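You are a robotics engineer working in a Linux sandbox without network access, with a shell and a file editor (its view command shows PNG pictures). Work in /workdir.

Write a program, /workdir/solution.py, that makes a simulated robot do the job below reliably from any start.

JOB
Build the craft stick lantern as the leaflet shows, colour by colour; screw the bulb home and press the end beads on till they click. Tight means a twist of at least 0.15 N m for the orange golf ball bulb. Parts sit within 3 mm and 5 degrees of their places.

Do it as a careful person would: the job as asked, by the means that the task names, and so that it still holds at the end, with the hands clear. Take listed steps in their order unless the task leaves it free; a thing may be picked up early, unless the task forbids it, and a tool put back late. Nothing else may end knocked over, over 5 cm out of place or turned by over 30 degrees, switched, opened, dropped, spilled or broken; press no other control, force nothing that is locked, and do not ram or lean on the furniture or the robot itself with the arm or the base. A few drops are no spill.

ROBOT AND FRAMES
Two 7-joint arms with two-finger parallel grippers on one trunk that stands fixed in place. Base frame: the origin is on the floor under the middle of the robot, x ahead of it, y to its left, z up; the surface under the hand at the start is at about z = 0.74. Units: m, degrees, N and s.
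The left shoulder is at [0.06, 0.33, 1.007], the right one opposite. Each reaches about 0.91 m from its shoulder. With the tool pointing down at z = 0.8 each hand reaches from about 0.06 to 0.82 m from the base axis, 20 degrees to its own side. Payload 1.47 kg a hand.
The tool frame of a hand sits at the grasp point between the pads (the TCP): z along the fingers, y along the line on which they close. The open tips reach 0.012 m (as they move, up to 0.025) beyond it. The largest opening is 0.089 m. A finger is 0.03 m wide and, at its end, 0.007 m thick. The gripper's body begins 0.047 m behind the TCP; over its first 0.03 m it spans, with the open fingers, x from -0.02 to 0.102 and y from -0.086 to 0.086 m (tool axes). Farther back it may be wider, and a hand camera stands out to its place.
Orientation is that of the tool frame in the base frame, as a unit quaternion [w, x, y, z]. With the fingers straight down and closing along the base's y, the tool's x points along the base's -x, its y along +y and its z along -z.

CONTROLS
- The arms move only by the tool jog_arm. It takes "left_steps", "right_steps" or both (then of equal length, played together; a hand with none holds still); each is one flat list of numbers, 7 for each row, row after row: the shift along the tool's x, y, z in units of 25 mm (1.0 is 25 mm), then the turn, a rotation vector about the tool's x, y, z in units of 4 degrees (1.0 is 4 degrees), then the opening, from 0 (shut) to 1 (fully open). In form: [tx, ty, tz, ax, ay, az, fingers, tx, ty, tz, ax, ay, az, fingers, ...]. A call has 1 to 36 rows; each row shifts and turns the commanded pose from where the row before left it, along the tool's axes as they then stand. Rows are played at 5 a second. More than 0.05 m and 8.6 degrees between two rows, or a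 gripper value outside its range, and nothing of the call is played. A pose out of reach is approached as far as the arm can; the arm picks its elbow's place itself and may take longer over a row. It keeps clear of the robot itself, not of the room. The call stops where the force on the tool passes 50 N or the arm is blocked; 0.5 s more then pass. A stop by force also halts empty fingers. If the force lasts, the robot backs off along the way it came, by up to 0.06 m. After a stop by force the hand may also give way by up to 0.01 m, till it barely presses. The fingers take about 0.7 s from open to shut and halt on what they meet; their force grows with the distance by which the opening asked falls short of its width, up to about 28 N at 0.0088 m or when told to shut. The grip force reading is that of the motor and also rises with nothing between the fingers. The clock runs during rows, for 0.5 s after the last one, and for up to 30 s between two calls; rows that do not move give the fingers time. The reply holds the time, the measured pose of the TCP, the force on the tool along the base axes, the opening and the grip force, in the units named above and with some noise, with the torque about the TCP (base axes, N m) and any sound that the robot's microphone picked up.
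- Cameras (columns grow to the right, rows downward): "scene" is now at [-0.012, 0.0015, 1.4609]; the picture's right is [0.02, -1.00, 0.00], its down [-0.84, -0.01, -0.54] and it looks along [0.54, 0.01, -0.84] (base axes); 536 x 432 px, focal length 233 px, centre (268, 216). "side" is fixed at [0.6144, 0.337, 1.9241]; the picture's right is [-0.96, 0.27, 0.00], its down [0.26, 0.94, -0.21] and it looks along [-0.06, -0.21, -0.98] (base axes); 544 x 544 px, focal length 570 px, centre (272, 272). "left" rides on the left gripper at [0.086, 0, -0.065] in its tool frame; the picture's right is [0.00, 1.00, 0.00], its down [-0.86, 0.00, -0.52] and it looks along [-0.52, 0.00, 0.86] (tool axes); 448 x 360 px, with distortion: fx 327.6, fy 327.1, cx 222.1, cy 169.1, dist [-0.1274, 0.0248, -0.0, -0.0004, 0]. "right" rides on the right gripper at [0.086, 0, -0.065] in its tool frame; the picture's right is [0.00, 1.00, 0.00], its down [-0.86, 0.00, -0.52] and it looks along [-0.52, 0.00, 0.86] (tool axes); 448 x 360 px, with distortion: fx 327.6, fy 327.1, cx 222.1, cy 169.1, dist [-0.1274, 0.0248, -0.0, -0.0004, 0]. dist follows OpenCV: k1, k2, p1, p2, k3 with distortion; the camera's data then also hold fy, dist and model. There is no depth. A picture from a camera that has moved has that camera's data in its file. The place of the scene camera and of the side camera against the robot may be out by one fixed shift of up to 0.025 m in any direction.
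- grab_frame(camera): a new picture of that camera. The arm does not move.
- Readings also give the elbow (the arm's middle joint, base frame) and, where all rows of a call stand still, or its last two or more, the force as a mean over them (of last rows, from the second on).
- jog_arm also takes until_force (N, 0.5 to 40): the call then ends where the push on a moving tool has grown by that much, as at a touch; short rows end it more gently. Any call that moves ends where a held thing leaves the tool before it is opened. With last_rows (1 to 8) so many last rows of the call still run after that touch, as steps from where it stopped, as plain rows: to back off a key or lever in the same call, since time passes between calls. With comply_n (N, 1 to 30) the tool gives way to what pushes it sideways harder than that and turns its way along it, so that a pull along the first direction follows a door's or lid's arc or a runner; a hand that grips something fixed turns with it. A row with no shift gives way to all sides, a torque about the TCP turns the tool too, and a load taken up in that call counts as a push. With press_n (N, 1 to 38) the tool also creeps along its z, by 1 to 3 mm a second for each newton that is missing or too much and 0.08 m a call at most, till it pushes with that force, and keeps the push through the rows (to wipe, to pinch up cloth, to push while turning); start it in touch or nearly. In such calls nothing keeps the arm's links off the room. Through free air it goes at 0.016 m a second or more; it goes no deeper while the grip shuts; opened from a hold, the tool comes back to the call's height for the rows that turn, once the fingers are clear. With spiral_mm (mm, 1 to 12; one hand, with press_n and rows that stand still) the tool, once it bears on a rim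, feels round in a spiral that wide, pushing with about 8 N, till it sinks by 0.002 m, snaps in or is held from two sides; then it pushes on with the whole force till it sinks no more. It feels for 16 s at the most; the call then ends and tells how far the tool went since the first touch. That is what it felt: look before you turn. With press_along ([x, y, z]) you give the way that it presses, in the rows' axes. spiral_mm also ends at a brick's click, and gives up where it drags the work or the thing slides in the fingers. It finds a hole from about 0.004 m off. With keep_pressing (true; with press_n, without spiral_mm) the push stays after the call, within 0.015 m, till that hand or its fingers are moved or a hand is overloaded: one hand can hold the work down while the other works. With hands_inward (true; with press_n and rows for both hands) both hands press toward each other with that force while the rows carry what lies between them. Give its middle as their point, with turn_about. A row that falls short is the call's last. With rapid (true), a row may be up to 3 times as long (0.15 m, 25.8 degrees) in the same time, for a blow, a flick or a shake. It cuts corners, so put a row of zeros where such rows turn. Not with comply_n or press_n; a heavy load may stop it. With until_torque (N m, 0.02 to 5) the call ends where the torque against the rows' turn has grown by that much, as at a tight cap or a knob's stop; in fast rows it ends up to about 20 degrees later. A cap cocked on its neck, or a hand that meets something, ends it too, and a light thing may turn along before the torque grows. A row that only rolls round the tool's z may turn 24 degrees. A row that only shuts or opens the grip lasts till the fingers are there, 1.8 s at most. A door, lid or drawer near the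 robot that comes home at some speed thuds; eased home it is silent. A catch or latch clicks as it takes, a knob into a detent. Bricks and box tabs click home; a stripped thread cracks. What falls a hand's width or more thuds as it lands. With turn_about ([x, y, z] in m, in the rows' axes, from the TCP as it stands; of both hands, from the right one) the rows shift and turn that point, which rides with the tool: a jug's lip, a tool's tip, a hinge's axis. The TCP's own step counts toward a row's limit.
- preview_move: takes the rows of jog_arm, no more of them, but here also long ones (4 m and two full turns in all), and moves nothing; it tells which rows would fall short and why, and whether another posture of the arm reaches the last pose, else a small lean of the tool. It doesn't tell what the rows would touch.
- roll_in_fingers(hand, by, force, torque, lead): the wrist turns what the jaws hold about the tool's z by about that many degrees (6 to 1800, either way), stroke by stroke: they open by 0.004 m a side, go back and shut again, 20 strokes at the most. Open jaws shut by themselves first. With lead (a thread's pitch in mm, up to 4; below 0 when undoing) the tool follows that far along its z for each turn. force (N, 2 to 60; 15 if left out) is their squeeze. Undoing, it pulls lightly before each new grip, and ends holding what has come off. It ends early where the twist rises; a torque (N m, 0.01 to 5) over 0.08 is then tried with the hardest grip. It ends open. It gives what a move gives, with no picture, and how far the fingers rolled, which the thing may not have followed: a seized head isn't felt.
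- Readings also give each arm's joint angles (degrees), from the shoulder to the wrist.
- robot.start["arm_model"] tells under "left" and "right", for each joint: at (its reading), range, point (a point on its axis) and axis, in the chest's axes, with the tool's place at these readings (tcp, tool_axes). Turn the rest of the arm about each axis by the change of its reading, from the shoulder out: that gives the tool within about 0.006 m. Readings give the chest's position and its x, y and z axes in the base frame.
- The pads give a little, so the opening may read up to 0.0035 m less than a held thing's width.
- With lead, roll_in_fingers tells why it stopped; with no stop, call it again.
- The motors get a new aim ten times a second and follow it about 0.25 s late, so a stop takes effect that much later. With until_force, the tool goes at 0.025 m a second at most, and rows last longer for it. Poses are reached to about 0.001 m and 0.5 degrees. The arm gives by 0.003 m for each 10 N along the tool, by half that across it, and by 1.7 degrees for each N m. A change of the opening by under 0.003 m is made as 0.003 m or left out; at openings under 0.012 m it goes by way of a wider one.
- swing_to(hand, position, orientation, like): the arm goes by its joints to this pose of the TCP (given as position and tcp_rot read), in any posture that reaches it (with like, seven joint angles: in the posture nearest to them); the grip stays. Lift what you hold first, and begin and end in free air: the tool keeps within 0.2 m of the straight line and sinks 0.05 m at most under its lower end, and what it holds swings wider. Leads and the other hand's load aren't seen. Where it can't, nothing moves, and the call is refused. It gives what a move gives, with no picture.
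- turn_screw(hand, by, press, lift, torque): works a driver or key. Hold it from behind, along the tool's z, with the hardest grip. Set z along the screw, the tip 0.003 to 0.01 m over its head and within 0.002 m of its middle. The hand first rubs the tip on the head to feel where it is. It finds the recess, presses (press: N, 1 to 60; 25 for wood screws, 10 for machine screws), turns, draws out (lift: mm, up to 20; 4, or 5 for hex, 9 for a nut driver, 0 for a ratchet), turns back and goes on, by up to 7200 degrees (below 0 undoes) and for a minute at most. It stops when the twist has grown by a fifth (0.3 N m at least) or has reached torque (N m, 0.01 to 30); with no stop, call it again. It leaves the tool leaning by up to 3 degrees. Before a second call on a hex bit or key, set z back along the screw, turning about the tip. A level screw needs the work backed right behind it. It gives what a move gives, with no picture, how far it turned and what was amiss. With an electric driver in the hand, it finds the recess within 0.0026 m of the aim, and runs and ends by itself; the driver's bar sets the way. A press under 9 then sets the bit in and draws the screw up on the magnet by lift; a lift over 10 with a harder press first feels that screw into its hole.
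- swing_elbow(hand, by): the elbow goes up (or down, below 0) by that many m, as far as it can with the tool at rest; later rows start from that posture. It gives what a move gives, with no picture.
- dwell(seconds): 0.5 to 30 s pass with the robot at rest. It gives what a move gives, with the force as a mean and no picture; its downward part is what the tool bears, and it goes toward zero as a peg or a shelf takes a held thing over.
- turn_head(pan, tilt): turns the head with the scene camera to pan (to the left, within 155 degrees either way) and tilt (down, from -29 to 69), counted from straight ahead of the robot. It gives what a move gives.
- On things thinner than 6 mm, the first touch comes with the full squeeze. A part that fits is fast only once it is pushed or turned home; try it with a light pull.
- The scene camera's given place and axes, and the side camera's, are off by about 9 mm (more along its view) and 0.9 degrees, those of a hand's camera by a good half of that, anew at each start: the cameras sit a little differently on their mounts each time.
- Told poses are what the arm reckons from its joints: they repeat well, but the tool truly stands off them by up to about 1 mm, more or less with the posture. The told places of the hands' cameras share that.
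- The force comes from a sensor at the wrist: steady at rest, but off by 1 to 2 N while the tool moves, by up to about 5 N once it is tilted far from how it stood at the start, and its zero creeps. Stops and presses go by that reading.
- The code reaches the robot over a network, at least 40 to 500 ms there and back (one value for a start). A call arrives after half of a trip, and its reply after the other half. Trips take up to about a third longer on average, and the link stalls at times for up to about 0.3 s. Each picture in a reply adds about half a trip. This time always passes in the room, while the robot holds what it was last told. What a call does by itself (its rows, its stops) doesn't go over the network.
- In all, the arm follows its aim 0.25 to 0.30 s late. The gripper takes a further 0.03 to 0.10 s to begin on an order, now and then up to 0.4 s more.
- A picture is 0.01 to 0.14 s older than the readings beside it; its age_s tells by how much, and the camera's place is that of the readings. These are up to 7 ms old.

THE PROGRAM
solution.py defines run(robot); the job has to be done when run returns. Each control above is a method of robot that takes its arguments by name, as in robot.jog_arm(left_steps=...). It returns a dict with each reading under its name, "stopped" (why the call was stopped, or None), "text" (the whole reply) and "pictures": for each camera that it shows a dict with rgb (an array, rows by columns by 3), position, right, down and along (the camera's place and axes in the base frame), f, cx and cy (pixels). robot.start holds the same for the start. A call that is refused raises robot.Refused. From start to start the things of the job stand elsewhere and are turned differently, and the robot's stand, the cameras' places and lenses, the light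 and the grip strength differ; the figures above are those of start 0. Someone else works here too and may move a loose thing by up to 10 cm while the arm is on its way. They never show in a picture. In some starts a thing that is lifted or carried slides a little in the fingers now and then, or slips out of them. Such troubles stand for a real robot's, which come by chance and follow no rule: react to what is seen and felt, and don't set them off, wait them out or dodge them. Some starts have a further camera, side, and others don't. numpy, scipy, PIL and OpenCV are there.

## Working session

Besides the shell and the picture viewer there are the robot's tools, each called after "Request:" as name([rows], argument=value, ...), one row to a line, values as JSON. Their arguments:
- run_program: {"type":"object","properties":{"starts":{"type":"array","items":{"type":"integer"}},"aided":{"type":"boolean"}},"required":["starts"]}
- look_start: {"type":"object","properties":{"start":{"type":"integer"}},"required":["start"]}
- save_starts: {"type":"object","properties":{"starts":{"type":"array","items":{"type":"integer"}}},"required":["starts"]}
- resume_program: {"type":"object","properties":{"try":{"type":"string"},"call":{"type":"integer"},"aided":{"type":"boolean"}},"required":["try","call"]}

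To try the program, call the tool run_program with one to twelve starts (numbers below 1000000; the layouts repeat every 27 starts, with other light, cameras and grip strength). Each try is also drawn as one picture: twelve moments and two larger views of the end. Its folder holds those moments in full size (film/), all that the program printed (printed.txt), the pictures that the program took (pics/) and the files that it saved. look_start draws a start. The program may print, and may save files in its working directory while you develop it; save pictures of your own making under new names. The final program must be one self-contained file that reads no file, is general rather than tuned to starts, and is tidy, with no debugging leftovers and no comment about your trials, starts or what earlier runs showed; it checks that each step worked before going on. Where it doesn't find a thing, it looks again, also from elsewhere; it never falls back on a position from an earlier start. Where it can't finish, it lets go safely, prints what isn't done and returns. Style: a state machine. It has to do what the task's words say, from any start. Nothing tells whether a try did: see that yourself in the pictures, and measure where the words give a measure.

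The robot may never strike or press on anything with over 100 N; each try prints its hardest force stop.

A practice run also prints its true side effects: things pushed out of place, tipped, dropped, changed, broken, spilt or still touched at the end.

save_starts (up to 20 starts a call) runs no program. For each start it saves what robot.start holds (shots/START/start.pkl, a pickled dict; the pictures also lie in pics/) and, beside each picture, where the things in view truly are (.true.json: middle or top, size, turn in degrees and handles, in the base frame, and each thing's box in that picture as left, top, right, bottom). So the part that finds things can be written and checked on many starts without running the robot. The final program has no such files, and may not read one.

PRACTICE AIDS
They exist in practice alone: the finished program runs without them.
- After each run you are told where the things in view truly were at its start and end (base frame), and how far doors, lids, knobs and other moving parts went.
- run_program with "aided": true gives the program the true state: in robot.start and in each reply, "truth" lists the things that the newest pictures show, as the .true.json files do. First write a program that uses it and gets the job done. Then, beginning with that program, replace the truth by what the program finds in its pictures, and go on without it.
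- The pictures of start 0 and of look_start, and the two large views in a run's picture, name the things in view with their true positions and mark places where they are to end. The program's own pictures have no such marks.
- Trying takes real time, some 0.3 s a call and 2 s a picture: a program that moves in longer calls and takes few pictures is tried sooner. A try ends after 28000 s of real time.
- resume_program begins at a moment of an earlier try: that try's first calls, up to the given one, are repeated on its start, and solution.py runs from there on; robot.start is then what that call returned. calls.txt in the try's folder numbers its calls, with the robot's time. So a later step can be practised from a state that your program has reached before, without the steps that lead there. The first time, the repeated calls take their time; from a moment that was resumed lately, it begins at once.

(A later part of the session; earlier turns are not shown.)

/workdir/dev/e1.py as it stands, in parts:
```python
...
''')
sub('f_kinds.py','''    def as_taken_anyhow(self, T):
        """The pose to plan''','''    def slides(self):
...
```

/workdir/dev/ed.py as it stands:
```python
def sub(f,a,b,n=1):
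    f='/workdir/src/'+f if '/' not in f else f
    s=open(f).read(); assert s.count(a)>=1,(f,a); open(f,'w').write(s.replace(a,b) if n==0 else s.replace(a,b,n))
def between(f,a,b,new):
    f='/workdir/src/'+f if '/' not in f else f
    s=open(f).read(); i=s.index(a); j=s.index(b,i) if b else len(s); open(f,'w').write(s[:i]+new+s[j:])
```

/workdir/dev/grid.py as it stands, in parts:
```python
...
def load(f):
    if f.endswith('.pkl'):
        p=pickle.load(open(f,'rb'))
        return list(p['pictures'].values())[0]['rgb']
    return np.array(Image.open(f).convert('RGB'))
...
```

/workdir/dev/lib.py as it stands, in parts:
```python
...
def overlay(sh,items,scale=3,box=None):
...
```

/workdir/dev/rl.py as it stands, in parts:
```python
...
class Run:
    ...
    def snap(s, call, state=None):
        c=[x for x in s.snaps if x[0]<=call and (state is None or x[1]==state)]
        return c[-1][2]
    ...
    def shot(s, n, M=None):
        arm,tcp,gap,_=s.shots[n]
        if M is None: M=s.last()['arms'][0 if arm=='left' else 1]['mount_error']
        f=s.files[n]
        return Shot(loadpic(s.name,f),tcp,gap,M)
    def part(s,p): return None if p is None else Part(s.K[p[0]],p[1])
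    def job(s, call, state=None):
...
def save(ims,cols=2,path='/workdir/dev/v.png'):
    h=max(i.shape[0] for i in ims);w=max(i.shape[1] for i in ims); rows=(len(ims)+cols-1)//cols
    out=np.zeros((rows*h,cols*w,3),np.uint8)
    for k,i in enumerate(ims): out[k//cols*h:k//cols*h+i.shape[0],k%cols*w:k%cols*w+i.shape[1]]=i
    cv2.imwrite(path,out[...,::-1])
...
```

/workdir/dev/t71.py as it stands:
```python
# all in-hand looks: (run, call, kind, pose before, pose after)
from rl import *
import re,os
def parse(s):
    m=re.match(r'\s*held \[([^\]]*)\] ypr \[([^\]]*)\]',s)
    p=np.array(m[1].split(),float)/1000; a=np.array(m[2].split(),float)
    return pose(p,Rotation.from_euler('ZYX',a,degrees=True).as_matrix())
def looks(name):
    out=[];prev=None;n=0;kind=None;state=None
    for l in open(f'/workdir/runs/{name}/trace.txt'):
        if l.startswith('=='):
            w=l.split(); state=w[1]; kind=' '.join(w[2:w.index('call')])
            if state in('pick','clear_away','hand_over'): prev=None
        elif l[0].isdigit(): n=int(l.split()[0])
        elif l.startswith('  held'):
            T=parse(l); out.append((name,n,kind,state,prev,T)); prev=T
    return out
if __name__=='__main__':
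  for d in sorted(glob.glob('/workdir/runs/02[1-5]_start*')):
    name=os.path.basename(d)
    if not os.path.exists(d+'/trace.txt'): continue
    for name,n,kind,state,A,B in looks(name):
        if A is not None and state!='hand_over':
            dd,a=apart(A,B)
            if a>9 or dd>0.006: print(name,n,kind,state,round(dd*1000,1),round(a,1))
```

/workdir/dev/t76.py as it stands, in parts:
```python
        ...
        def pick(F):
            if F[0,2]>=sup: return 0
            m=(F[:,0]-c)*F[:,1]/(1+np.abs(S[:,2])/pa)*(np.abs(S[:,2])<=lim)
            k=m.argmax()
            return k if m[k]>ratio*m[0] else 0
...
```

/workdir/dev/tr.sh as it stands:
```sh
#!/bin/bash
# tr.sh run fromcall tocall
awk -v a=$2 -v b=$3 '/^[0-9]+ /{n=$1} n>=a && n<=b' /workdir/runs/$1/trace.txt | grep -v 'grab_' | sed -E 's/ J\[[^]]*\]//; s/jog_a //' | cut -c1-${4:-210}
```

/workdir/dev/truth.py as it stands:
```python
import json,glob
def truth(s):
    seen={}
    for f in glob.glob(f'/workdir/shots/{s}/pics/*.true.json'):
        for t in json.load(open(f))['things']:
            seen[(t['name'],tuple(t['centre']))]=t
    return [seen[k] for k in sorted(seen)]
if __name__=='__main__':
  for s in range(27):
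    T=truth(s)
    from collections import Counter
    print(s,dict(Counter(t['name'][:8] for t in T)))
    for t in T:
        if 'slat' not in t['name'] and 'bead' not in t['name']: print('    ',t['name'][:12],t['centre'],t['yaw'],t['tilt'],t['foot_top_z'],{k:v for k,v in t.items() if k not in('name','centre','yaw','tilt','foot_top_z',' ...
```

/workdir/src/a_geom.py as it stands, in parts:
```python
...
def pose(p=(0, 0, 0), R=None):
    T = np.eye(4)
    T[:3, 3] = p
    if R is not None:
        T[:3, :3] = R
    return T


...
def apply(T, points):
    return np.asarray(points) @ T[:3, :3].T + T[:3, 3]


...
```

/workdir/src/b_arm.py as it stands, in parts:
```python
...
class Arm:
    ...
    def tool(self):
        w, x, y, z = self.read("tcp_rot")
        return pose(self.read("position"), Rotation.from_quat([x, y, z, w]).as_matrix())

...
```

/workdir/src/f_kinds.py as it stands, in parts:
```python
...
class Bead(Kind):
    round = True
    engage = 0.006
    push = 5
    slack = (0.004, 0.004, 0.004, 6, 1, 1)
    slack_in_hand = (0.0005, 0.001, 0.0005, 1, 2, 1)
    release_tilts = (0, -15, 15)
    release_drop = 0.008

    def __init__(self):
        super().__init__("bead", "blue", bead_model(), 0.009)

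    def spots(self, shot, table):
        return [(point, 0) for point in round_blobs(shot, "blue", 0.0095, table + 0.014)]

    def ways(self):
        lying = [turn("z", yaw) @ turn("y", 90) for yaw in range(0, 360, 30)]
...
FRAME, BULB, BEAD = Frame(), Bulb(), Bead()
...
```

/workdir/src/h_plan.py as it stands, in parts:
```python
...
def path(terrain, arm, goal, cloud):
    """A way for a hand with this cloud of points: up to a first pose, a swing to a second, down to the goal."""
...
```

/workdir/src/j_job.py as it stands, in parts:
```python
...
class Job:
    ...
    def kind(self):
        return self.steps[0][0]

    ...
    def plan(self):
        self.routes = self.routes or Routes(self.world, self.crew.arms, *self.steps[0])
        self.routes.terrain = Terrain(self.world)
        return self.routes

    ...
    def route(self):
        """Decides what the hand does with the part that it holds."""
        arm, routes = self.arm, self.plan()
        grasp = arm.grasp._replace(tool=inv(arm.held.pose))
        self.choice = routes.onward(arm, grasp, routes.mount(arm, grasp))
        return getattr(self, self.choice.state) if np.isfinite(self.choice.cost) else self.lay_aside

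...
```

```bash
cd /workdir/dev; python - <<'E'
from ed import *
sub('f_kinds.py','''    release_tilts = (0, -15, 15)
    release_drop = 0.008
''','''    release_tilts = (0, -15, 15, -25, 25)
''')
E
cat > t80.py <<'E'
from rl import *
import time
for name,n in (('025_start74',784),('025_start74',813),('025_start74',844),('025_start75',781),('025_start66',816),('023_start20',74),('020_start23',877),('020_start26',740)):
    r=Run(name); job=r.job(n,'route'); t=time.time(); job.route(); c=job.choice; arm=job.arm
    T=c.tool@arm.held.pose
    print(name,n,c.state,round(c.cost,1),'drop',round((apply(T,BEAD.anchor)-apply(c.goal,BEAD.anchor))[2]*1000,1),'axis z',T[2,2].round(2),c.goal[2,2].round(2),'tool z',c.tool[:3,2].round(2),round(time.time()-t,1))
    m=[s for s in r.snaps if s[0]<n and s[1]=='pick'][-1][0]; job=r.job(m,'pick'); t=time.time(); c=job.plan().pick(job.part); print('   pick',round(c.cost,1),c.tool[:3,2].round(2),job.part.pose[2,2].round(1),round(time.time()-t,1))
E
python t80.py
```

```text
025_start74 784 set_down 11.2 drop 1.6 axis z -0.26 0.0 tool z [-0.23  0.14 -0.96] 29.3
   pick 13.9 [ 0.87 -0.   -0.5 ] -1.0 29.5
025_start74 813 set_down 11.5 drop 2.6 axis z -0.26 0.0 tool z [-0.23  0.13 -0.97] 26.5
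   pick 14.2 [ 0.61 -0.61 -0.5 ] -1.0 30.5
025_start74 844 set_down 8.8 drop 0.0 axis z 0.0 0.0 tool z [ 0.01 -0.01 -1.  ] 26.6
   pick 11.0 [ 0. -0. -1.] 0.0 34.2
025_start75 781 set_down 17.1 drop 4.0 axis z 0.42 0.0 tool z [ 0.04  0.06 -1.  ] 27.9
   pick 3.0 [ 0.34 -0.   -0.94] 1.0 0.6
025_start66 816 set_down 8.9 drop 0.0 axis z 0.0 0.0 tool z [ 0.09  0.14 -0.99] 28.7
   pick 17.6 [-0.05  0.17 -0.98] -0.0 27.7
023_start20 74 set_down 11.9 drop 4.0 axis z -0.26 0.0 tool z [-0.21 -0.37 -0.91] 33.1
   pick 24.6 [ 0.77  0.   -0.64] -1.0 32.2
020_start23 877 set_down 12.0 drop 3.4 axis z -0.26 0.0 tool z [-0.13 -0.23 -0.97] 25.3
   pick 13.9 [ 0.87 -0.   -0.5 ] -1.0 26.4
020_start26 740 set_down 11.3 drop 1.9 axis z -0.26 0.0 tool z [-0.13 -0.22 -0.97] 27.1
   pick 13.6 [ 0.87 -0.   -0.5 ] -1.0 28.6
```

```bash
cd /workdir/dev; ./tr.sh 025_start75 122 166 190; echo; grep -n -B6 "not where it was" ../runs/025_start61/trace.txt | cut -c1-170
```

```text
  held [ 6.2  0.2 27.3] ypr [  0.1   0.2 179.7] world [ 554.6 -340.   798.8] ypr [-90.1   0.2  -0.2] rel [-160.5  264.8   58.6] ypr [113.5   0.2  -0.2]
== route green slat call 122 t 302.7 tries 0
  choice 1.1 [566.3 -62.7 851.7] ypr [  66.4    0.2 -179.7]
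== mount green slat call 122 t 302.7 tries 0
123 right=36 t=312.3 r p[0.5112, -0.0383, 0.9375] z[-0.01 -0.   -1.  ] F[0.4, 0.1, -0.2] T[-0.01, 0.06, 0.0] g 0.0176
124 right=1 t=313.5 r p[0.5112, -0.0384, 0.9376] z[-0.01 -0.   -1.  ] F[0.3, 0.1, -0.2] T[0.0, 0.04, 0.0] g 0.0176
  held [ 6.4  0.2 27.2] ypr [   0.1    0.3 -180. ] world [513.8 -32.7 910.4] ypr [66.1 -0.1  0.3] rel [  0.3  -0.3 169.9] ypr [-90.2  -0.    0.3]
  base [513.5 -32.6 740.6] ypr [155.1  -0.   -0.1] sc 0.50 brown:157/1.00 china:16/1.00 orange:25/0.52 post:293/0.96
126 right=4 t=315.8 r p[0.5658, -0.0637, 0.9266] z[-0. -0. -1.] F[0.1, 0.3, -0.1] T[-0.02, 0.01, 0.0] g 0.0176
127 right=1 t=317.0 r p[0.5655, -0.0636, 0.9266] z[ 0. -0. -1.] F[0.2, 0.2, 0.0] T[0.0, 0.04, 0.0] g 0.0176
  held [ 6.4 -0.  27.2] ypr [   0.1    0.3 -179.5] world [568.1 -57.8 899.4] ypr [65.1 -0.2  0.5] rel [-60.2  -0.2 158.8] ypr [-90.   -0.1   0.5]
  base [513.5 -32.6 740.4] ypr [155.1   0.   -0.1] sc 0.47 brown:246/1.00 china:86/1.00 hole:19/0.84 orange:128/0.66 post:403/0.96 white:51/0.71
129 right=3 t=319.1 r p[0.5655, -0.0637, 0.9174] z[ 0.01 -0.01 -1.  ] F[0.3, 0.2, -0.2] T[-0.01, 0.05, -0.01] g 0.0176
130 right=10 until=7 t=322.1 r p[0.5652, -0.0634, 0.8986] z[ 0.01 -0.01 -1.  ] F[0.3, 0.3, -0.1] T[-0.02, 0.04, 0.0] g 0.0176
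131 right=1 t=323.2 r p[0.5652, -0.0633, 0.8988] z[ 0.01 -0.01 -1.  ] F[0.4, 0.3, -0.1] T[-0.03, 0.06, 0.0] g 0.0176
  held [ 6.4 -0.2 27.2] ypr [   0.2    0.3 -178.8] world [567.9 -57.7 871.6] ypr [65.1  0.   0.6] rel [-59.9  -0.2 131.1] ypr [-90.1   0.1   0.6]
133 right=10 until=7 t=326.9 r p[0.5655, -0.0639, 0.8513] z[ 0.01 -0.01 -1.  ] F[0.1, 0.3, 0.0] T[0.0, 0.06, -0.01] g 0.0176
134 right=1 t=328.2 r p[0.5655, -0.0639, 0.8517] z[ 0.01 -0.01 -1.  ] F[0.3, 0.3, 0.1] T[-0.01, 0.05, 0.0] g 0.0256
135 right=8 t=330.7 r p[0.566, -0.0636, 0.9428] z[ 0.01 -0.01 -1.  ] F[0.2, 0.2, -0.4] T[0.0, 0.04, -0.01] g 0.0256
== check green slat call 135 t 330.7 tries 0
136 right=1 t=331.8 r p[0.566, -0.0636, 0.9428] z[ 0.01 -0.01 -1.  ] F[0.2, 0.3, -0.3] T[-0.01, 0.04, -0.01] g 0.0256
  base [513.7 -32.7 740.2] ypr [155.1  -0.   -0. ] sc 0.46 brown:167/0.99 china:66/1.00 hole:16/0.75 orange:94/0.56 post:168/0.93 white:47/0.81
  seat [-0.2  0.2  8.5] ypr [ 0.3  1.6 -0.1]
138 right=1 t=334.5 r p[0.566, -0.0636, 0.9429] z[ 0.01 -0.01 -1.  ] F[0.3, 0.2, -0.3] T[0.0, 0.05, -0.01] g 0.07
139 swing  t=336.9 r p[0.6248, -0.1091, 0.9142] z[-0.06  0.28 -0.96] F[0.3, 0.2, -0.2] T[-0.03, 0.07, 0.0] g 0.07
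140 right=1 t=338.1 r p[0.6245, -0.1089, 0.9142] z[-0.06  0.28 -0.96] F[0.4, 0.1, -0.2] T[-0.03, 0.08, 0.02] g 0.07
  base [513.5 -32.9 740.6] ypr [155.   -0.1  -0. ] sc 0.44 brown:330/0.98 china:118/0.90 hole:34/0.85 orange:168/0.75 post:413/0.96 rim:81/0.90 white:96/0.72
  seat [-0.5  0.4  9.7] ypr [0.3 4.5 0.6]
== push_down green slat call 141 t 338.1 tries 0
142 right=1 t=340.9 r p[0.6245, -0.1089, 0.9141] z[-0.06  0.28 -0.96] F[0.4, 0.0, -0.2] T[-0.01, 0.08, 0.01] g 0.0
143 swing  t=343.1 r p[0.568, -0.0588, 0.9459] z[ 0.    0.01 -1.  ] F[0.6, 0.3, -0.3] T[-0.02, 0.1, 0.0] g 0.0
144 right=35 until=10 t=351.4 r p[0.5687, -0.058, 0.8176] z[ 0.    0.01 -1.  ] F[1.0, 1.1, 1.1] T[-0.02, 0.04, -0.01] g 0.0 STOP stopped in row 35 (right hand): the force on the tool changed
145 right=13 t=354.9 r p[0.5679, -0.0587, 0.9645] z[ 0.    0.01 -1.  ] F[0.4, 0.3, -0.2] T[-0.02, 0.06, -0.01] g 0.0
146 right=1 t=356.6 r p[0.5682, -0.058, 0.9641] z[ 0. -0. -1.] F[0.4, 0.2, -0.3] T[0.01, 0.07, -0.01] g 0.07
== check green slat call 146 t 356.6 tries 2
147 right=1 t=357.7 r p[0.5682, -0.058, 0.9642] z[ 0. -0. -1.] F[0.4, 0.1, -0.3] T[0.0, 0.06, -0.01] g 0.07
  base [513.5 -33.1 740.7] ypr [155.1  -0.   -0. ] sc 0.43 brown:184/0.98 china:53/0.94 hole:16/0.94 orange:70/0.93 post:230/0.96 rim:70/0.93 white:42/0.67
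  seat [-0.6  0.4  9.2] ypr [-0.5  2.4  0.4]
149 swing  t=361.4 r p[0.5819, -0.1479, 0.9367] z[ 0.2   0.47 -0.86] F[0.5, 0.0, -0.1] T[-0.04, 0.12, 0.01] g 0.07
150 right=2 t=362.7 r p[0.5825, -0.1469, 0.9062] z[ 0.2   0.47 -0.86] F[0.5, -0.1, 0.0] T[-0.03, 0.12, 0.01] g 0.07
151 right=1 t=363.9 r p[0.5825, -0.147, 0.9065] z[ 0.2   0.47 -0.86] F[0.4, -0.1, 0.0] T[-0.04, 0.12, 0.01] g 0.07
  base [513.5 -33.2 740.6] ypr [155.  -0.   0.] sc 0.44 brown:364/0.90 china:108/0.92 hole:31/0.97 orange:130/0.86 post:464/0.94 rim:163/0.94 white:88/0.61
  seat [-0.5  0.2  9.6] ypr [-0.1  4.  -0.3]
== push_down green slat call 152 t 363.9 tries 2
153 right=1 t=366.6 r p[0.5825, -0.147, 0.9064] z[ 0.2   0.47 -0.86] F[0.4, 0.0, 0.1] T[-0.04, 0.12, 0.01] g 0.0
154 right=1 t=368.0 r p[0.5824, -0.1481, 0.9369] z[ 0.2   0.47 -0.86] F[0.3, 0.2, 0.3] T[-0.08, 0.11, -0.01] g 0.0
155 swing  t=370.3 r p[0.5685, -0.059, 0.9456] z[-0.  0. -1.] F[0.4, 0.3, -0.2] T[-0.01, 0.06, -0.02] g 0.0
156 right=35 until=10 t=378.2 r p[0.5679, -0.0585, 0.809] z[-0.  0. -1.] F[0.4, 0.5, 0.0] T[-0.06, 0.07, -0.02] g 0.0
157 right=13 t=381.7 r p[0.5674, -0.0589, 0.9564] z[-0.  0. -1.] F[0.3, 0.3, -0.5] T[-0.02, 0.05, -0.01] g 0.0
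158 right=1 t=383.5 r p[0.5675, -0.0589, 0.9562] z[-0.  0. -1.] F[0.3, 0.3, -0.5] T[-0.02, 0.05, -0.01] g 0.07
== check green slat call 158 t 383.5 tries 4
159 right=1 t=384.6 r p[0.5675, -0.0589, 0.9562] z[-0.  0. -1.] F[0.4, 0.2, -0.3] T[0.0, 0.06, -0.01] g 0.07
  base [513.4 -33.4 740.7] ypr [155.1  -0.   -0. ] sc 0.47 brown:188/0.99 china:55/1.00 hole:17/1.00 orange:73/0.84 post:244/0.96 rim:73/0.90 white:43/0.63
  seat [-0.1 -0.1  0.8] ypr [-0.2  0.5  0.4]
== done green slat call 160 t 384.6 tries 4
== choose green slat call 160 t 384.6 tries 0
  pickplan [ 0.413 -0.34   0.754] 2.2 right True [-0.2  -0.28 -0.94]
  pickplan [0.593 0.268 0.761] 2.0 left True [-0.    0.01 -1.  ]
  pickplan [0.549 0.266 0.76 ] 2.5 left True [-0.    0.01 -1.  ]
== inspect green slat call 160 t 384.6 tries 0
161 swing  t=389.5 r p[0.5583, 0.2466, 0.9117] z[ 0.45  0.26 -0.85] F[0.1, 0.3, 0.3] T[-0.05, 0.1, -0.04] g 0.07
162 right=1 t=391.5 r p[0.5584, 0.2475, 0.9108] z[ 0.45  0.26 -0.85] F[0.3, 0.3, -0.1] T[-0.05, 0.09, -0.04] g 0.07
164 swing  t=395.9 r p[0.6044, 0.1833, 0.8932] z[ 0.2   0.48 -0.85] F[0.2, 0.1, -0.2] T[-0.03, 0.08, -0.01] g 0.07
165 right=1 t=396.9 r p[0.6044, 0.1834, 0.8932] z[ 0.2   0.48 -0.86] F[0.2, 0.1, -0.2] T[-0.03, 0.09, 0.0] g 0.07
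  part [593.3 266.4 748.5] ypr [92.6 -0.1 -0. ] axis [-0. -0.  1.]
== pick green slat call 166 t 396.9 tries 0
  pickplan [0.593 0.266 0.762] 1.9 left True [ 0.  0. -1.]

141-  pickplan [ 0.558 -0.356  0.764] 1.6 right True [ 0. -0. -1.]
142-109 swing  t=259.6 r p[0.5998, -0.3468, 0.8611] z[-0.11 -0.11 -0.99] F[-0.2, 0.1, -0.6] T[-0.02, 0.0, 0.01] g 0.07 J[  0  25   0 101  -7  61 -30]
143-110 swing  t=261.8 r p[0.5576, -0.3621, 0.8276] z[-0.   -0.01 -1.  ] F[0.3, 0.0, -0.4] T[-0.01, 0.06, 0.01] g 0.07 J[ -4  16   1 121  -1  43 -93]
144-111 jog_a right=1 t=263.1 r p[0.5579, -0.3617, 0.828] z[-0.   -0.01 -1.  ] F[0.3, 0.0, -0.2] T[-0.01, 0.06, 0.01] g 0.0304 J[ -4  16   1 121  -1  43 -93]
145-112 jog_a right=1 t=264.1 r p[0.5579, -0.3616, 0.828] z[-0.   -0.01 -1.  ] F[0.4, 0.1, -0.3] T[-0.02, 0.06, 0.01] g 0.0304 J[ -4  16   1 121  -1  43 -93]
146-113 grab_ camer=right
147:!! pick the green slat is not where it was
--
223-  pickplan [0.601 0.255 0.766] 2.6 left True [-0. -0. -1.]
224-159 swing  t=343.4 r p[0.4396, -0.3498, 1.3006] z[ 0.43  0.   -0.9 ] F[0.4, 0.5, -0.5] T[-0.06, 0.03, -0.02] g 0.0704 J[ -3 -26  -1  95   1  87  -3]
225-160 swing  t=347.1 l p[0.6014, 0.2615, 0.8304] z[-0. -0. -1.] F[0.1, 0.3, -0.2] T[-0.04, 0.01, 0.01] g 0.0888 J[  5  24   3 109  -1  47 -83]
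226-161 jog_a left_=1 t=348.4 l p[0.6013, 0.2615, 0.8303] z[-0. -0. -1.] F[0.2, 0.0, -0.1] T[0.0, 0.02, 0.01] g 0.03 J[  5  24   3 109  -1  47 -83]
227-162 jog_a left_=1 t=349.3 l p[0.6013, 0.2615, 0.8303] z[-0. -0. -1.] F[0.1, 0.2, -0.2] T[-0.03, 0.0, 0.01] g 0.03 J[  5  24   3 109  -1  47 -83]
228-163 grab_ camer=left
229:!! pick the green slat is not where it was
--
481-  pickplan [ 0.602 -0.355  0.759] 1.5 right True [-0.   -0.01 -1.  ]
482-317 swing  t=623.5 r p[0.585, -0.3881, 0.8681] z[ 0.06  0.05 -1.  ] F[0.2, 0.1, 0.0] T[-0.03, 0.06, 0.0] g 0.07 J[ -7  16   0 115   5  46   2]
483-318 swing  t=626.3 r p[0.6012, -0.3614, 0.8264] z[-0. -0. -1.] F[0.3, 0.3, -0.4] T[-0.06, 0.07, 0.0] g 0.07 J[ -5  24   2 110  -1  46 -92]
484-319 jog_a right=1 t=627.6 r p[0.6012, -0.3613, 0.8266] z[-0. -0. -1.] F[0.4, 0.4, -0.4] T[-0.07, 0.08, 0.0] g 0.03 J[ -5  24   2 110  -1  46 -92]
485-320 jog_a right=1 t=628.6 r p[0.6012, -0.3613, 0.8266] z[-0. -0. -1.] F[0.3, 0.2, -0.2] T[-0.04, 0.07, 0.0] g 0.03 J[ -5  24   2 110  -1  46 -92]
486-321 grab_ camer=right
487:!! pick the red slat is not where it was
```

```bash
cd /workdir/dev; cat > t81.py <<'E'
from rl import *
r=Run('025_start61'); ims=[]
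for n in (113,163,321):
    d=r.snap(n,'pick'); p=r.part(d['part'])
    for k in ([x for x in sorted(r.shots) if x<n][-1],n):
        sh=r.shot(k); im=overlay(sh,[(p.kind.model,p.pose)],1); cv2.putText(im,str(k),(4,18),0,0.6,(255,255,255),2); ims.append(im)
save([ims[i] for i in (0,2,4,1,3,5)],3)
E
python t81.py; grep -n -A12 "== mount bead" ../runs/025_start61/trace.txt | grep -B8 -A4 "base None" | cut -c1-170 | head -40
```

```text
1223-810 jog_a right=1 t=1434.1 r p[0.5152, -0.1422, 0.9586] z[ 0.  0. -1.] F[0.3, 0.3, 0.1] T[-0.06, 0.07, 0.02] g 0.0184 J[  5   5  18 113  -2  62  46]
1224-811 grab_ camer=right
1225-  held [ 0.3 -1.2 29. ] ypr [ -0.2  -0.  179.7] world [ 516.  -141.1  929.6] ypr [-22.6  -0.   -0. ] rel [ -0.2   0.2 188.4] ypr [-29.9   0.    0. ]
1226-  base [ 520.  -138.8  742.3] ypr [ 7.4  0.  -0.1] sc 0.41 blue:67/0.48 brown:42/0.98 china:47/0.74 cream:499/0.86 foot:16/0.94 green:101/0.65 orange:44/0.77 post:17
1227-812 jog_a right=5 t=1436.4 r p[0.4518, -0.0884, 0.9299] z[ 0.  0. -1.] F[0.3, 0.6, -0.2] T[-0.11, 0.07, 0.01] g 0.0184 J[ 10   0  22 123   0  56  54]
1228-813 jog_a right=1 t=1437.3 r p[0.4522, -0.0886, 0.9302] z[ 0.  0. -1.] F[0.0, 0.3, 0.0] T[-0.08, 0.02, 0.02] g 0.0184 J[ 10   0  22 123   0  56  54]
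1229-814 grab_ camer=right
1230-  held [ 0.4 -1.2 28.9] ypr [ -0.2  -0.1 179.7] world [453.1 -87.4 901.3] ypr [-22.6   0.1   0. ] rel [-59.8  59.4 159. ] ypr [-30.    0.1   0.1]
1231-  base None None
1232-== find_lantern bead call 814 t 1437.3 tries 0
--
1240:== mount bead call 819 t 1456.2 tries 1
1241-820 swing  t=1460.3 l p[0.4399, 0.35, 1.3] z[ 0.42 -0.   -0.91] F[0.3, 0.0, -0.9] T[0.02, -0.06, 0.02] g 0.07 J[ -3 -26  -1  95   1  86  -4]
```

View /workdir/dev/v.png

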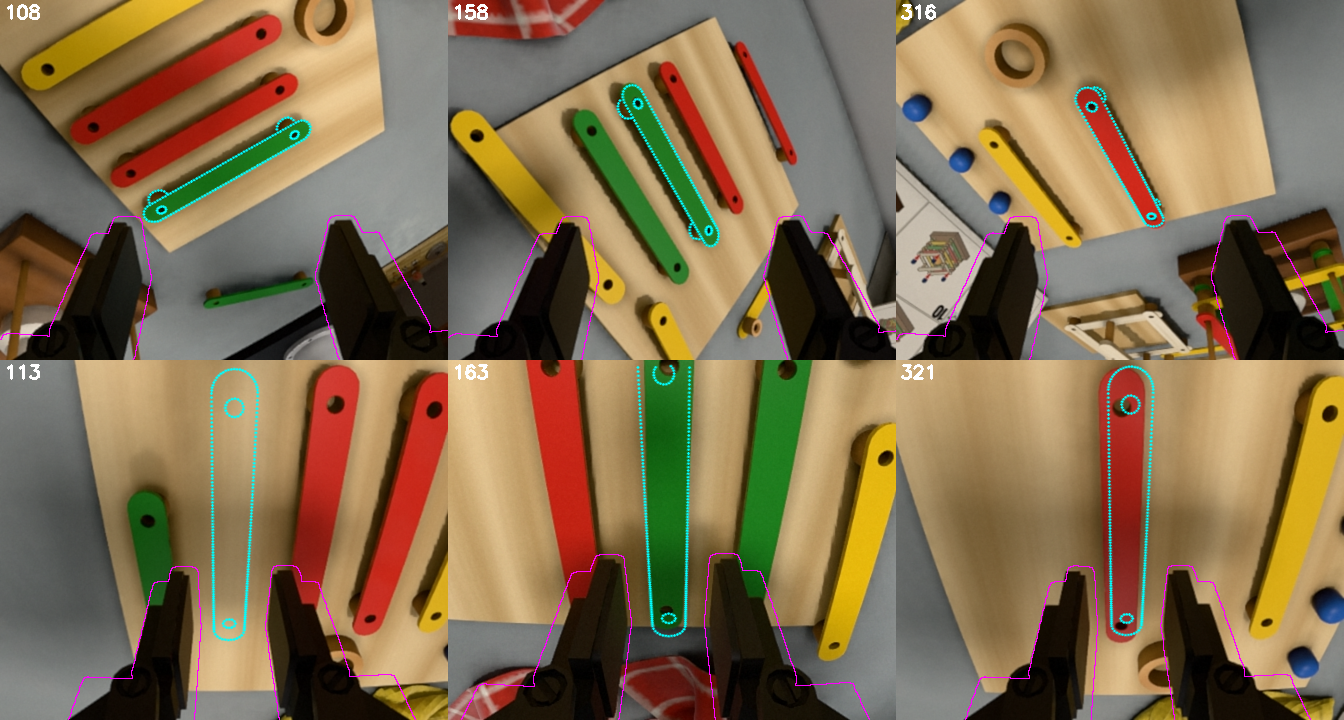

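```bash
cd /workdir/dev; grep -n "^  base \[" ../runs/025_start61/trace.txt | head -1 | cut -c1-400; grep -A1 -h "== choose bulb call" ../runs/025_start*/trace.txt | head -0; for s in 54 56 59 61 66 70 73 74 75 78; do grep -B1 -m1 "== choose bulb" ../runs/025_start$s/trace.txt | head -1 | cut -c1-220; done; grep "^  part\|^!!" ../runs/025_start61/trace.txt | cut -c1-80; ./tr.sh 025_start61 150 175 150
```

```text
53:  base [ 520.1 -135.5  741.8] ypr [ 7.6 -0.1 -0.1] ['[1.9 4.9 8.8] ypr [ 0.4 -0.3 -0.3]', '[-5.5  0.4 -7.3] ypr [-0.   0.4  0.4]'] [('bul', 0.2), ('yel', -1.0)] 20
  base [509.9  67.  740.3] ypr [66.6 -0.  -0.1] ['[ 1.1  0.3 -3.3] ypr [-0.  -0.4 -0.4]', '[1.4 0.2 6.6] ypr [0.3 0.2 0.1]'] [('bul', 0.2)] 18
  base [512.  -73.7 740.1] ypr [173.   0.   0.] ['[-1.9 -4.7 -5.4] ypr [ 0.   0.1 -0.4]', '[-0.4 -1.1  0.3] ypr [-0.1 -0.1  0.1]'] [('bul', 0.2), ('red', -0.0)] 19
  base [495.6  44.1 740.1] ypr [176.1  -0.   -0. ] ['[ 2.4 -3.4  0.9] ypr [0.4 0.2 0. ]', '[ 4.4 -1.5  1.6] ypr [-0.7 -0.   0. ]'] [('bul', 0.1), ('yel', -1.0)] 19
  base [ 520.1 -135.5  741.8] ypr [ 7.6 -0.1 -0.1] ['[1.9 4.9 8.8] ypr [ 0.4 -0.3 -0.3]', '[-5.5  0.4 -7.3] ypr [-0.   0.4  0.4]'] [('bul', 0.2), ('yel', -1.0)] 20
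  base [ 484.5 -120.3  739.7] ypr [115.3  -0.1   0. ] ['[ 1.7 -3.   9. ] ypr [0.  0.5 0.2]', '[-4.2  0.4 -4.2] ypr [ 0.2 -0.2  0.6]'] [('bea', -0.0)] 17
  base [482.9  29.5 740.3] ypr [101.2   0.   -0. ] ['[-1.6  3.2  0.2] ypr [0.3 0.1 0.1]', '[-2.8  4.7 -5.2] ypr [-0.  -0.2  0.3]'] [('bul', 0.2)] 18
  base [633.4  34.  740.6] ypr [ 5.9  0.  -0. ] ['[ 0.7  1.8 -5.1] ypr [-0.1  0.1  0.2]', '[ 7.6 -3.9  3.7] ypr [ 0.1  0.1 -0.2]'] [] 17
  base [528.3 124.6 739.7] ypr [66.6  0.   0.1] ['[ 1.2 -4.5  0.8] ypr [-0.3  0.3 -0.4]', '[-0.4  4.6 -4.9] ypr [ 0.5  0.2 -1. ]'] [] 18
  base [513.6 -33.1 740.4] ypr [156.4   0.   -0. ] ['[ 0.9 -1.2  5.7] ypr [-0.1 -0.2  0.7]', '[-0.5  1.7  9. ] ypr [ 0.2 -0.2 -0.6]'] [('bul', 0.2)] 18
  base [570.7 -30.4 740.1] ypr [99.6  0.  -0. ] ['[ 1.   4.4 -6.9] ypr [-0.1  0.1 -0.3]', '[-6.5  2.6 -0.5] ypr [-0.3  0.4  0.1]'] [] 18
  part [ 606.1 -441.2  761. ] ypr [-119.3   77.6    6.2] axis [-0.57 -0.79  0.21
  part [ 557.8 -356.1  750.3] ypr [89.7  0.2 -0. ] axis [-0.  0.  1.]
!! pick the green slat is not where it was
  part [ 518.5 -406.8  750.6] ypr [91.2  0.3 -0. ] axis [-0.    0.01  1.  ]
  part [601.4 255.3 751.5] ypr [89.3  0.2  0.1] axis [0. 0. 1.]
!! pick the green slat is not where it was
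  part [601.1 253.  747.5] ypr [87.8  0.1 -0.1] axis [-0.  0.  1.]
  part [503.8 288.  747.5] ypr [93.2  0.1 -0.1] axis [-0.  0.  1.]
  part [513.  115.6 744.1] ypr [81.3 -3.9 -0. ] axis [-0.01 -0.07  1.  ]
  part [ 643.6 -356.9  749.8] ypr [89.7  0.6 -0. ] axis [-0.    0.01  1.  ]
  part [ 601.7 -355.1  745.1] ypr [89.7  0.3  0. ] axis [0.   0.01 1.  ]
!! pick the red slat is not where it was
  part [ 598.9 -356.2  749.8] ypr [89.8  0.5 -0. ] axis [-0.    0.01  1.  ]
  part [557.8 256.8 751.5] ypr [89.3  0.5  0. ] axis [0.   0.01 1.  ]
  part [ 360.4 -321.2  748.4] ypr [54.4 -2.  -0. ] axis [-0.02 -0.03  1.  ]
  part [ 352.8 -317.4  739.8] ypr [55.7 -0.1 -0. ] axis [-0. -0.  1.]
  part [ 686.7 -356.8  748.4] ypr [89.7 -0.2  0. ] axis [-0. -0.  1.]
  part [ 686.7 -356.8  748.4] ypr [89.7 -0.2  0. ] axis [-0. -0.  1.]
  part [653.3  68.4 758.2] ypr [   2.7   -0.5 -180. ] axis [ 0.01  0.   -1.  ]
  part [644.4 251.  748.2] ypr [87.8  0.1  0. ] axis [0. 0. 1.]
  part [751.8 229.1 749.2] ypr [90.6 -1.4  0. ] axis [ 0.   -0.02  1.  ]
  part [758.3 228.5 744.3] ypr [85.1  3.6  0. ] axis [0.01 0.06 1.  ]
  part [403.4  43.5 739.8] ypr [59.6 -0.1  0. ] axis [-0. -0.  1.]
  part [731.3 -56.1 748.8] ypr [93.3  0.  -0.2] axis [-0.  0.  1.]
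  part [ 728.8 -414.5  749.7] ypr [-0.  0.  0.] axis [ 0. -0.  1.]
  part [ 727.3 -469.5  749.5] ypr [-0.  0. -0.] axis [0. 0. 1.]
  part [ 731.2 -359.4  751.8] ypr [0. 0. 0.] axis [ 0. -0.  1.]
  part [ 752.8 -287.   749.9] ypr [ 0. -0. -0.] axis [-0.  0.  1.]
150 right=1 t=324.6 r p[0.5774, -0.1225, 0.9441] z[-0. -0. -1.] F[0.3, 0.4, 0.1] T[-0.06, 0.07, 0.0] g 0.0256
  base [ 521.4 -138.   741.9] ypr [ 7.7 -0.  -0.1] sc 0.44 brown:168/0.99 china:62/0.97 hole:13/1.00 orange:85/0.71 post:194/0.96 white:42/0.52
  seat [ 0.1 -0.1  0.8] ypr [ 0.  -0.3  0.1]
== done green slat call 151 t 324.6 tries 1
== choose green slat call 151 t 324.6 tries 0
  pickplan [0.602 0.254 0.761] 2.2 left True [ 0.    0.01 -1.  ]
  pickplan [0.558 0.256 0.76 ] 2.4 left True [ 0.    0.01 -1.  ]
  pickplan [ 0.36  -0.322  0.762] 21.4 left False [-0.41 -0.28 -0.87]
== inspect green slat call 151 t 324.6 tries 0
152 right=1 t=330.8 r p[0.5774, -0.1225, 0.9442] z[-0. -0. -1.] F[0.2, 0.3, 0.1] T[-0.06, 0.05, 0.0] g 0.0704
153 swing  t=332.7 r p[0.567, 0.2214, 0.9074] z[ 0.44  0.04 -0.89] F[0.0, -0.1, -0.5] T[0.02, -0.02, 0.02] g 0.0704
154 right=1 t=333.6 r p[0.5672, 0.2218, 0.9083] z[ 0.45  0.05 -0.89] F[0.1, 0.0, -0.6] T[0.0, -0.02, 0.01] g 0.0704
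156 swing  t=337.9 r p[0.4958, 0.2702, 0.8767] z[ 0.77  0.15 -0.62] F[0.7, 0.2, -0.3] T[-0.01, 0.04, 0.01] g 0.0704
157 right=1 t=338.8 r p[0.4957, 0.2705, 0.877] z[ 0.77  0.15 -0.62] F[0.6, 0.2, -0.6] T[0.0, 0.0, 0.01] g 0.0704
  part [601.4 255.3 751.5] ypr [89.3  0.2  0.1] axis [0. 0. 1.]
== pick green slat call 158 t 338.8 tries 0
  pickplan [0.601 0.255 0.766] 2.6 left True [-0. -0. -1.]
159 swing  t=343.4 r p[0.4396, -0.3498, 1.3006] z[ 0.43  0.   -0.9 ] F[0.4, 0.5, -0.5] T[-0.06, 0.03, -0.02] g 0.0704
160 swing  t=347.1 l p[0.6014, 0.2615, 0.8304] z[-0. -0. -1.] F[0.1, 0.3, -0.2] T[-0.04, 0.01, 0.01] g 0.0888
161 left_=1 t=348.4 l p[0.6013, 0.2615, 0.8303] z[-0. -0. -1.] F[0.2, 0.0, -0.1] T[0.0, 0.02, 0.01] g 0.03
162 left_=1 t=349.3 l p[0.6013, 0.2615, 0.8303] z[-0. -0. -1.] F[0.1, 0.2, -0.2] T[-0.03, 0.0, 0.01] g 0.03
!! pick the green slat is not where it was
== recover green slat call 163 t 349.3 tries 1
164 left_=1 t=350.6 l p[0.6013, 0.2615, 0.8303] z[-0. -0. -1.] F[0.1, 0.3, -0.1] T[-0.03, 0.01, 0.01] g 0.03
165 left_=1 t=352.0 l p[0.6014, 0.2615, 0.8303] z[-0. -0. -1.] F[0.2, 0.2, 0.0] T[-0.02, 0.01, 0.01] g 0.07
166 left_=1 t=353.0 l p[0.6014, 0.2615, 0.8303] z[-0. -0. -1.] F[0.1, 0.4, -0.2] T[-0.05, 0.0, 0.01] g 0.07
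== choose green slat call 167 t 353.0 tries 1
  pickplan [0.601 0.253 0.762] 1.8 left True [ 0.  0. -1.]
  pickplan [0.557 0.255 0.76 ] 2.2 left True [-0.01 -0.15 -0.99]
  pickplan [ 0.36  -0.322  0.762] 20.9 left False [-0.41 -0.28 -0.87]
== inspect green slat call 167 t 353.0 tries 1
168 swing  t=359.3 l p[0.6016, 0.2402, 0.9158] z[-0.   -0.19 -0.98] F[0.7, -0.1, -0.5] T[0.02, 0.09, -0.01] g 0.07
169 left_=1 t=360.3 l p[0.6012, 0.2402, 0.9159] z[-0.   -0.19 -0.98] F[0.4, -0.1, -0.1] T[0.03, 0.04, -0.01] g 0.07
171 swing  t=365.4 l p[0.6522, 0.3015, 0.9005] z[-0.06 -0.27 -0.96] F[0.4, -0.4, -0.1] T[0.06, 0.04, -0.01] g 0.07
172 left_=1 t=366.3 l p[0.6521, 0.3013, 0.9006] z[-0.06 -0.27 -0.96] F[0.7, -0.4, 0.1] T[0.06, 0.07, -0.02] g 0.07
  part [601.1 253.  747.5] ypr [87.8  0.1 -0.1] axis [-0.  0.  1.]
== pick green slat call 173 t 366.3 tries 1
  pickplan [0.601 0.253 0.762] 1.5 left True [ 0. -0. -1.]
174 swing  t=371.2 l p[0.6012, 0.2469, 0.8265] z[ 0.  0. -1.] F[-0.1, 0.2, -0.2] T[-0.02, -0.03, 0.01] g 0.07
175 left_=1 t=372.6 l p[0.6013, 0.2468, 0.8265] z[ 0.  0. -1.] F[-0.1, 0.3, -0.1] T[-0.04, -0.02, 0.02] g 0.03
```

```bash
cd /workdir/dev; ls ../runs/025_start61/ ; head -c 1500 ../runs/025_start61/printed.txt; ls t*.py | tr '\n' ' '; grep -l solve_mount t*.py; python - <<'E'
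from truth import truth
for t in truth(7):
    print(t)
E
```

```text
calls.txt
film
film.png
pics
printed.txt
snaps.pkl
solution.py
trace.txt
pick: the green slat is not where it was
pick: the green slat is not where it was
pick: the red slat is not where it was
[523] hand_over yellow slat
[602] set_down red slat
[819] find_lantern bead
The lantern is built.
calls 910 time 1610.2 built 18
t1.py t10.py t11.py t12.py t13.py t14.py t15.py t16.py t17.py t18.py t19.py t2.py t20.py t21.py t22.py t23.py t24.py t25.py t26.py t27.py t28.py t29.py t3.py t30.py t31.py t32.py t33.py t4.py t40.py t41.py t42.py t43.py t44.py t45.py t46.py t47.py t48.py t49.py t5.py t50.py t51.py t52.py t53.py t54.py t55.py t56.py t57.py t58.py t59.py t6.py t60.py t61.py t62.py t63.py t7.py t70.py t71.py t72.py t73.py t74.py t75.py t76.py t77.py t78.py t79.py t8.py t80.py t81.py t9.py truth.py {'name': 'blue end bead', 'centre': [0.752, -0.288, 0.757], 'size': [0.019, 0.019, 0.018], 'yaw': -94.0, 'tilt': 0, 'foot_top_z': [0.748, 0.766]}
{'name': 'green slat', 'centre': [0.353, -0.317, 0.748], 'size': [0.148, 0.018, 0.015], 'yaw': 56.0, 'tilt': 0, 'foot_top_z': [0.74, 0.755]}
{'name': 'green slat', 'centre': [0.556, -0.356, 0.756], 'size': [0.148, 0.018, 0.015], 'yaw': -92.0, 'tilt': 0, 'foot_top_z': [0.748, 0.763]}
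{'name': 'green slat', 'centre': [0.558, 0.254, 0.756], 'size': [0.148, 0.018, 0.015], 'yaw': -92.0, 'tilt': 0, 'foot_top_z': [0.748, 0.763], 'box': [257, 157, 379, 179]}
{'name': 'green slat', 'centre': [0.601, 0.253, 0.756], 'size': [0.148, 0.018, 0.015], 'yaw': -92.0, 'tilt': 0, 'foot_top_z': [0.748, 0.763], 'box': [255, 186, 369, 207]}
{'name': 'handle frame', 'centre': [0.731, -0.058, 0.773], 'size': [0.148, 0.15, 0.05], 'yaw': 2.0, 'tilt': 0, 'foot_top_z': [0.748, 0.798], 'box': [31, 224, 147, 299]}
{'name': 'lantern base', 'centre': [0.519, -0.136, 0.813], 'size': [0.16, 0.16, 0.145], 'yaw': -174.0, 'tilt': 0, 'foot_top_z': [0.74, 0.885], 'box': [-25, 59, 84, 252]}
{'name': 'orange golf ball bulb', 'centre': [0.584, -0.472, 0.767], 'size': [0.045, 0.045, 0.074], 'yaw': 97.0, 'tilt': 78, 'foot_top_z': [0.733, 0.8]}
{'name': 'red slat', 'centre': [0.599, -0.357, 0.756], 'size': [0.148, 0.018, 0.015], 'yaw': -92.0, 'tilt': 0, 'foot_top_z': [0.748, 0.763]}
{'name': 'red slat', 'centre': [0.642, -0.358, 0.756], 'size': [0.148, 0.018, 0.015], 'yaw': -92.0, 'tilt': 0, 'foot_top_z': [0.748, 0.763]}
{'name': 'red slat', 'centre': [0.644, 0.252, 0.756], 'size': [0.148, 0.018, 0.015], 'yaw': -92.0, 'tilt': 0, 'foot_top_z': [0.748, 0.763], 'box': [251, 212, 361, 233]}
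{'name': 'red slat', 'centre': [0.758, 0.229, 0.752], 'size': [0.148, 0.018, 0.015], 'yaw': -94.0, 'tilt': 4, 'foot_top_z': [0.739, 0.765], 'box': [232, 268, 328, 285]}
{'name': 'yellow slat', 'centre': [0.504, 0.288, 0.756], 'size': [0.148, 0.018, 0.015], 'yaw': 93.0, 'tilt': 0, 'foot_top_z': [0.748, 0.763], 'box': [290, 114, 419, 140]}
{'name': 'yellow slat', 'centre': [0.513, 0.115, 0.752], 'size': [0.148, 0.018, 0.015], 'yaw': 82.0, 'tilt': 4, 'foot_top_z': [0.739, 0.765], 'box': [137, 113, 268, 150]}
{'name': 'yellow slat', 'centre': [0.654, 0.066, 0.748], 'size': [0.148, 0.018, 0.015], 'yaw': -179.0, 'tilt': 180, 'foot_top_z': [0.74, 0.755], 'box': [158, 175, 181, 262]}
{'name': 'yellow slat', 'centre': [0.686, -0.359, 0.756], 'size': [0.148, 0.018, 0.015], 'yaw': -92.0, 'tilt': 0, 'foot_top_z': [0.748, 0.763]}
```

```bash
cd /workdir/dev; cat > t82.py <<'E'
from t71 import *
for d in sorted(glob.glob('/workdir/runs/02[345]_start*')):
    name=os.path.basename(d)
    if not os.path.exists(d+'/snaps.pkl'): continue
    shots=pickle.load(open(d+'/snaps.pkl','rb'))['shots']
    acc={'left':[],'right':[]}
    for _,n,kn,state,A,B in looks(name):
        if 'slat' in kn and A is None and B[2,2]<-0.7 and n in shots:
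            c=apply(B,(0,0,0.014)); acc[shots[n][0]].append((c[1]*1000,np.degrees(B[1,0]*np.sign(B[0,0]))))
    print(name,*[f"{k}: n={len(v)} y {np.median(v,0)[0]:+.1f} yaw {np.median(v,0)[1]:+.2f}" for k,v in acc.items() if v],sep='   ')
E
python t82.py
```

```text
023_start15
023_start16   left: n=4 y +0.0 yaw -0.05   right: n=1 y -0.1 yaw +0.00
023_start17
023_start18
023_start19
023_start20
023_start21
023_start22   left: n=4 y -0.2 yaw -0.10   right: n=1 y +0.6 yaw +0.10
024_start37   left: n=8 y +0.1 yaw -0.50   right: n=4 y +0.5 yaw +0.10
024_start40   left: n=8 y +0.5 yaw +0.35   right: n=4 y +0.5 yaw +0.20
024_start41   left: n=9 y +0.0 yaw -1.50   right: n=3 y -0.1 yaw +0.00
024_start42   left: n=8 y +0.3 yaw +0.40   right: n=4 y -0.1 yaw +0.35
024_start44   left: n=8 y -0.2 yaw +0.00   right: n=4 y -0.5 yaw +0.15
024_start45   left: n=6 y +0.2 yaw +0.25   right: n=6 y -0.1 yaw +0.15
024_start49   left: n=8 y +0.6 yaw +0.80   right: n=4 y -0.1 yaw +0.15
025_start54   left: n=9 y +0.7 yaw +0.30   right: n=3 y -0.1 yaw -0.20
025_start56   left: n=6 y +0.0 yaw -0.00   right: n=6 y +0.2 yaw +0.00
025_start59   left: n=5 y +0.3 yaw +0.10   right: n=6 y +0.2 yaw -0.10
025_start61   left: n=5 y +0.3 yaw +0.20   right: n=7 y -1.6 yaw -0.70
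025_start66   left: n=6 y +0.6 yaw -0.00   right: n=6 y +0.5 yaw +0.10
025_start70   left: n=8 y +0.7 yaw +0.10   right: n=5 y +0.1 yaw +0.00
025_start73   left: n=7 y +0.3 yaw +0.10   right: n=5 y -0.0 yaw +0.40
025_start74   left: n=10 y +0.1 yaw +0.10   right: n=2 y +0.4 yaw +0.25
025_start75   left: n=6 y +0.2 yaw +0.10   right: n=6 y +0.1 yaw +0.10
025_start78   left: n=7 y +0.7 yaw +0.30   right: n=5 y -0.2 yaw -0.20
```

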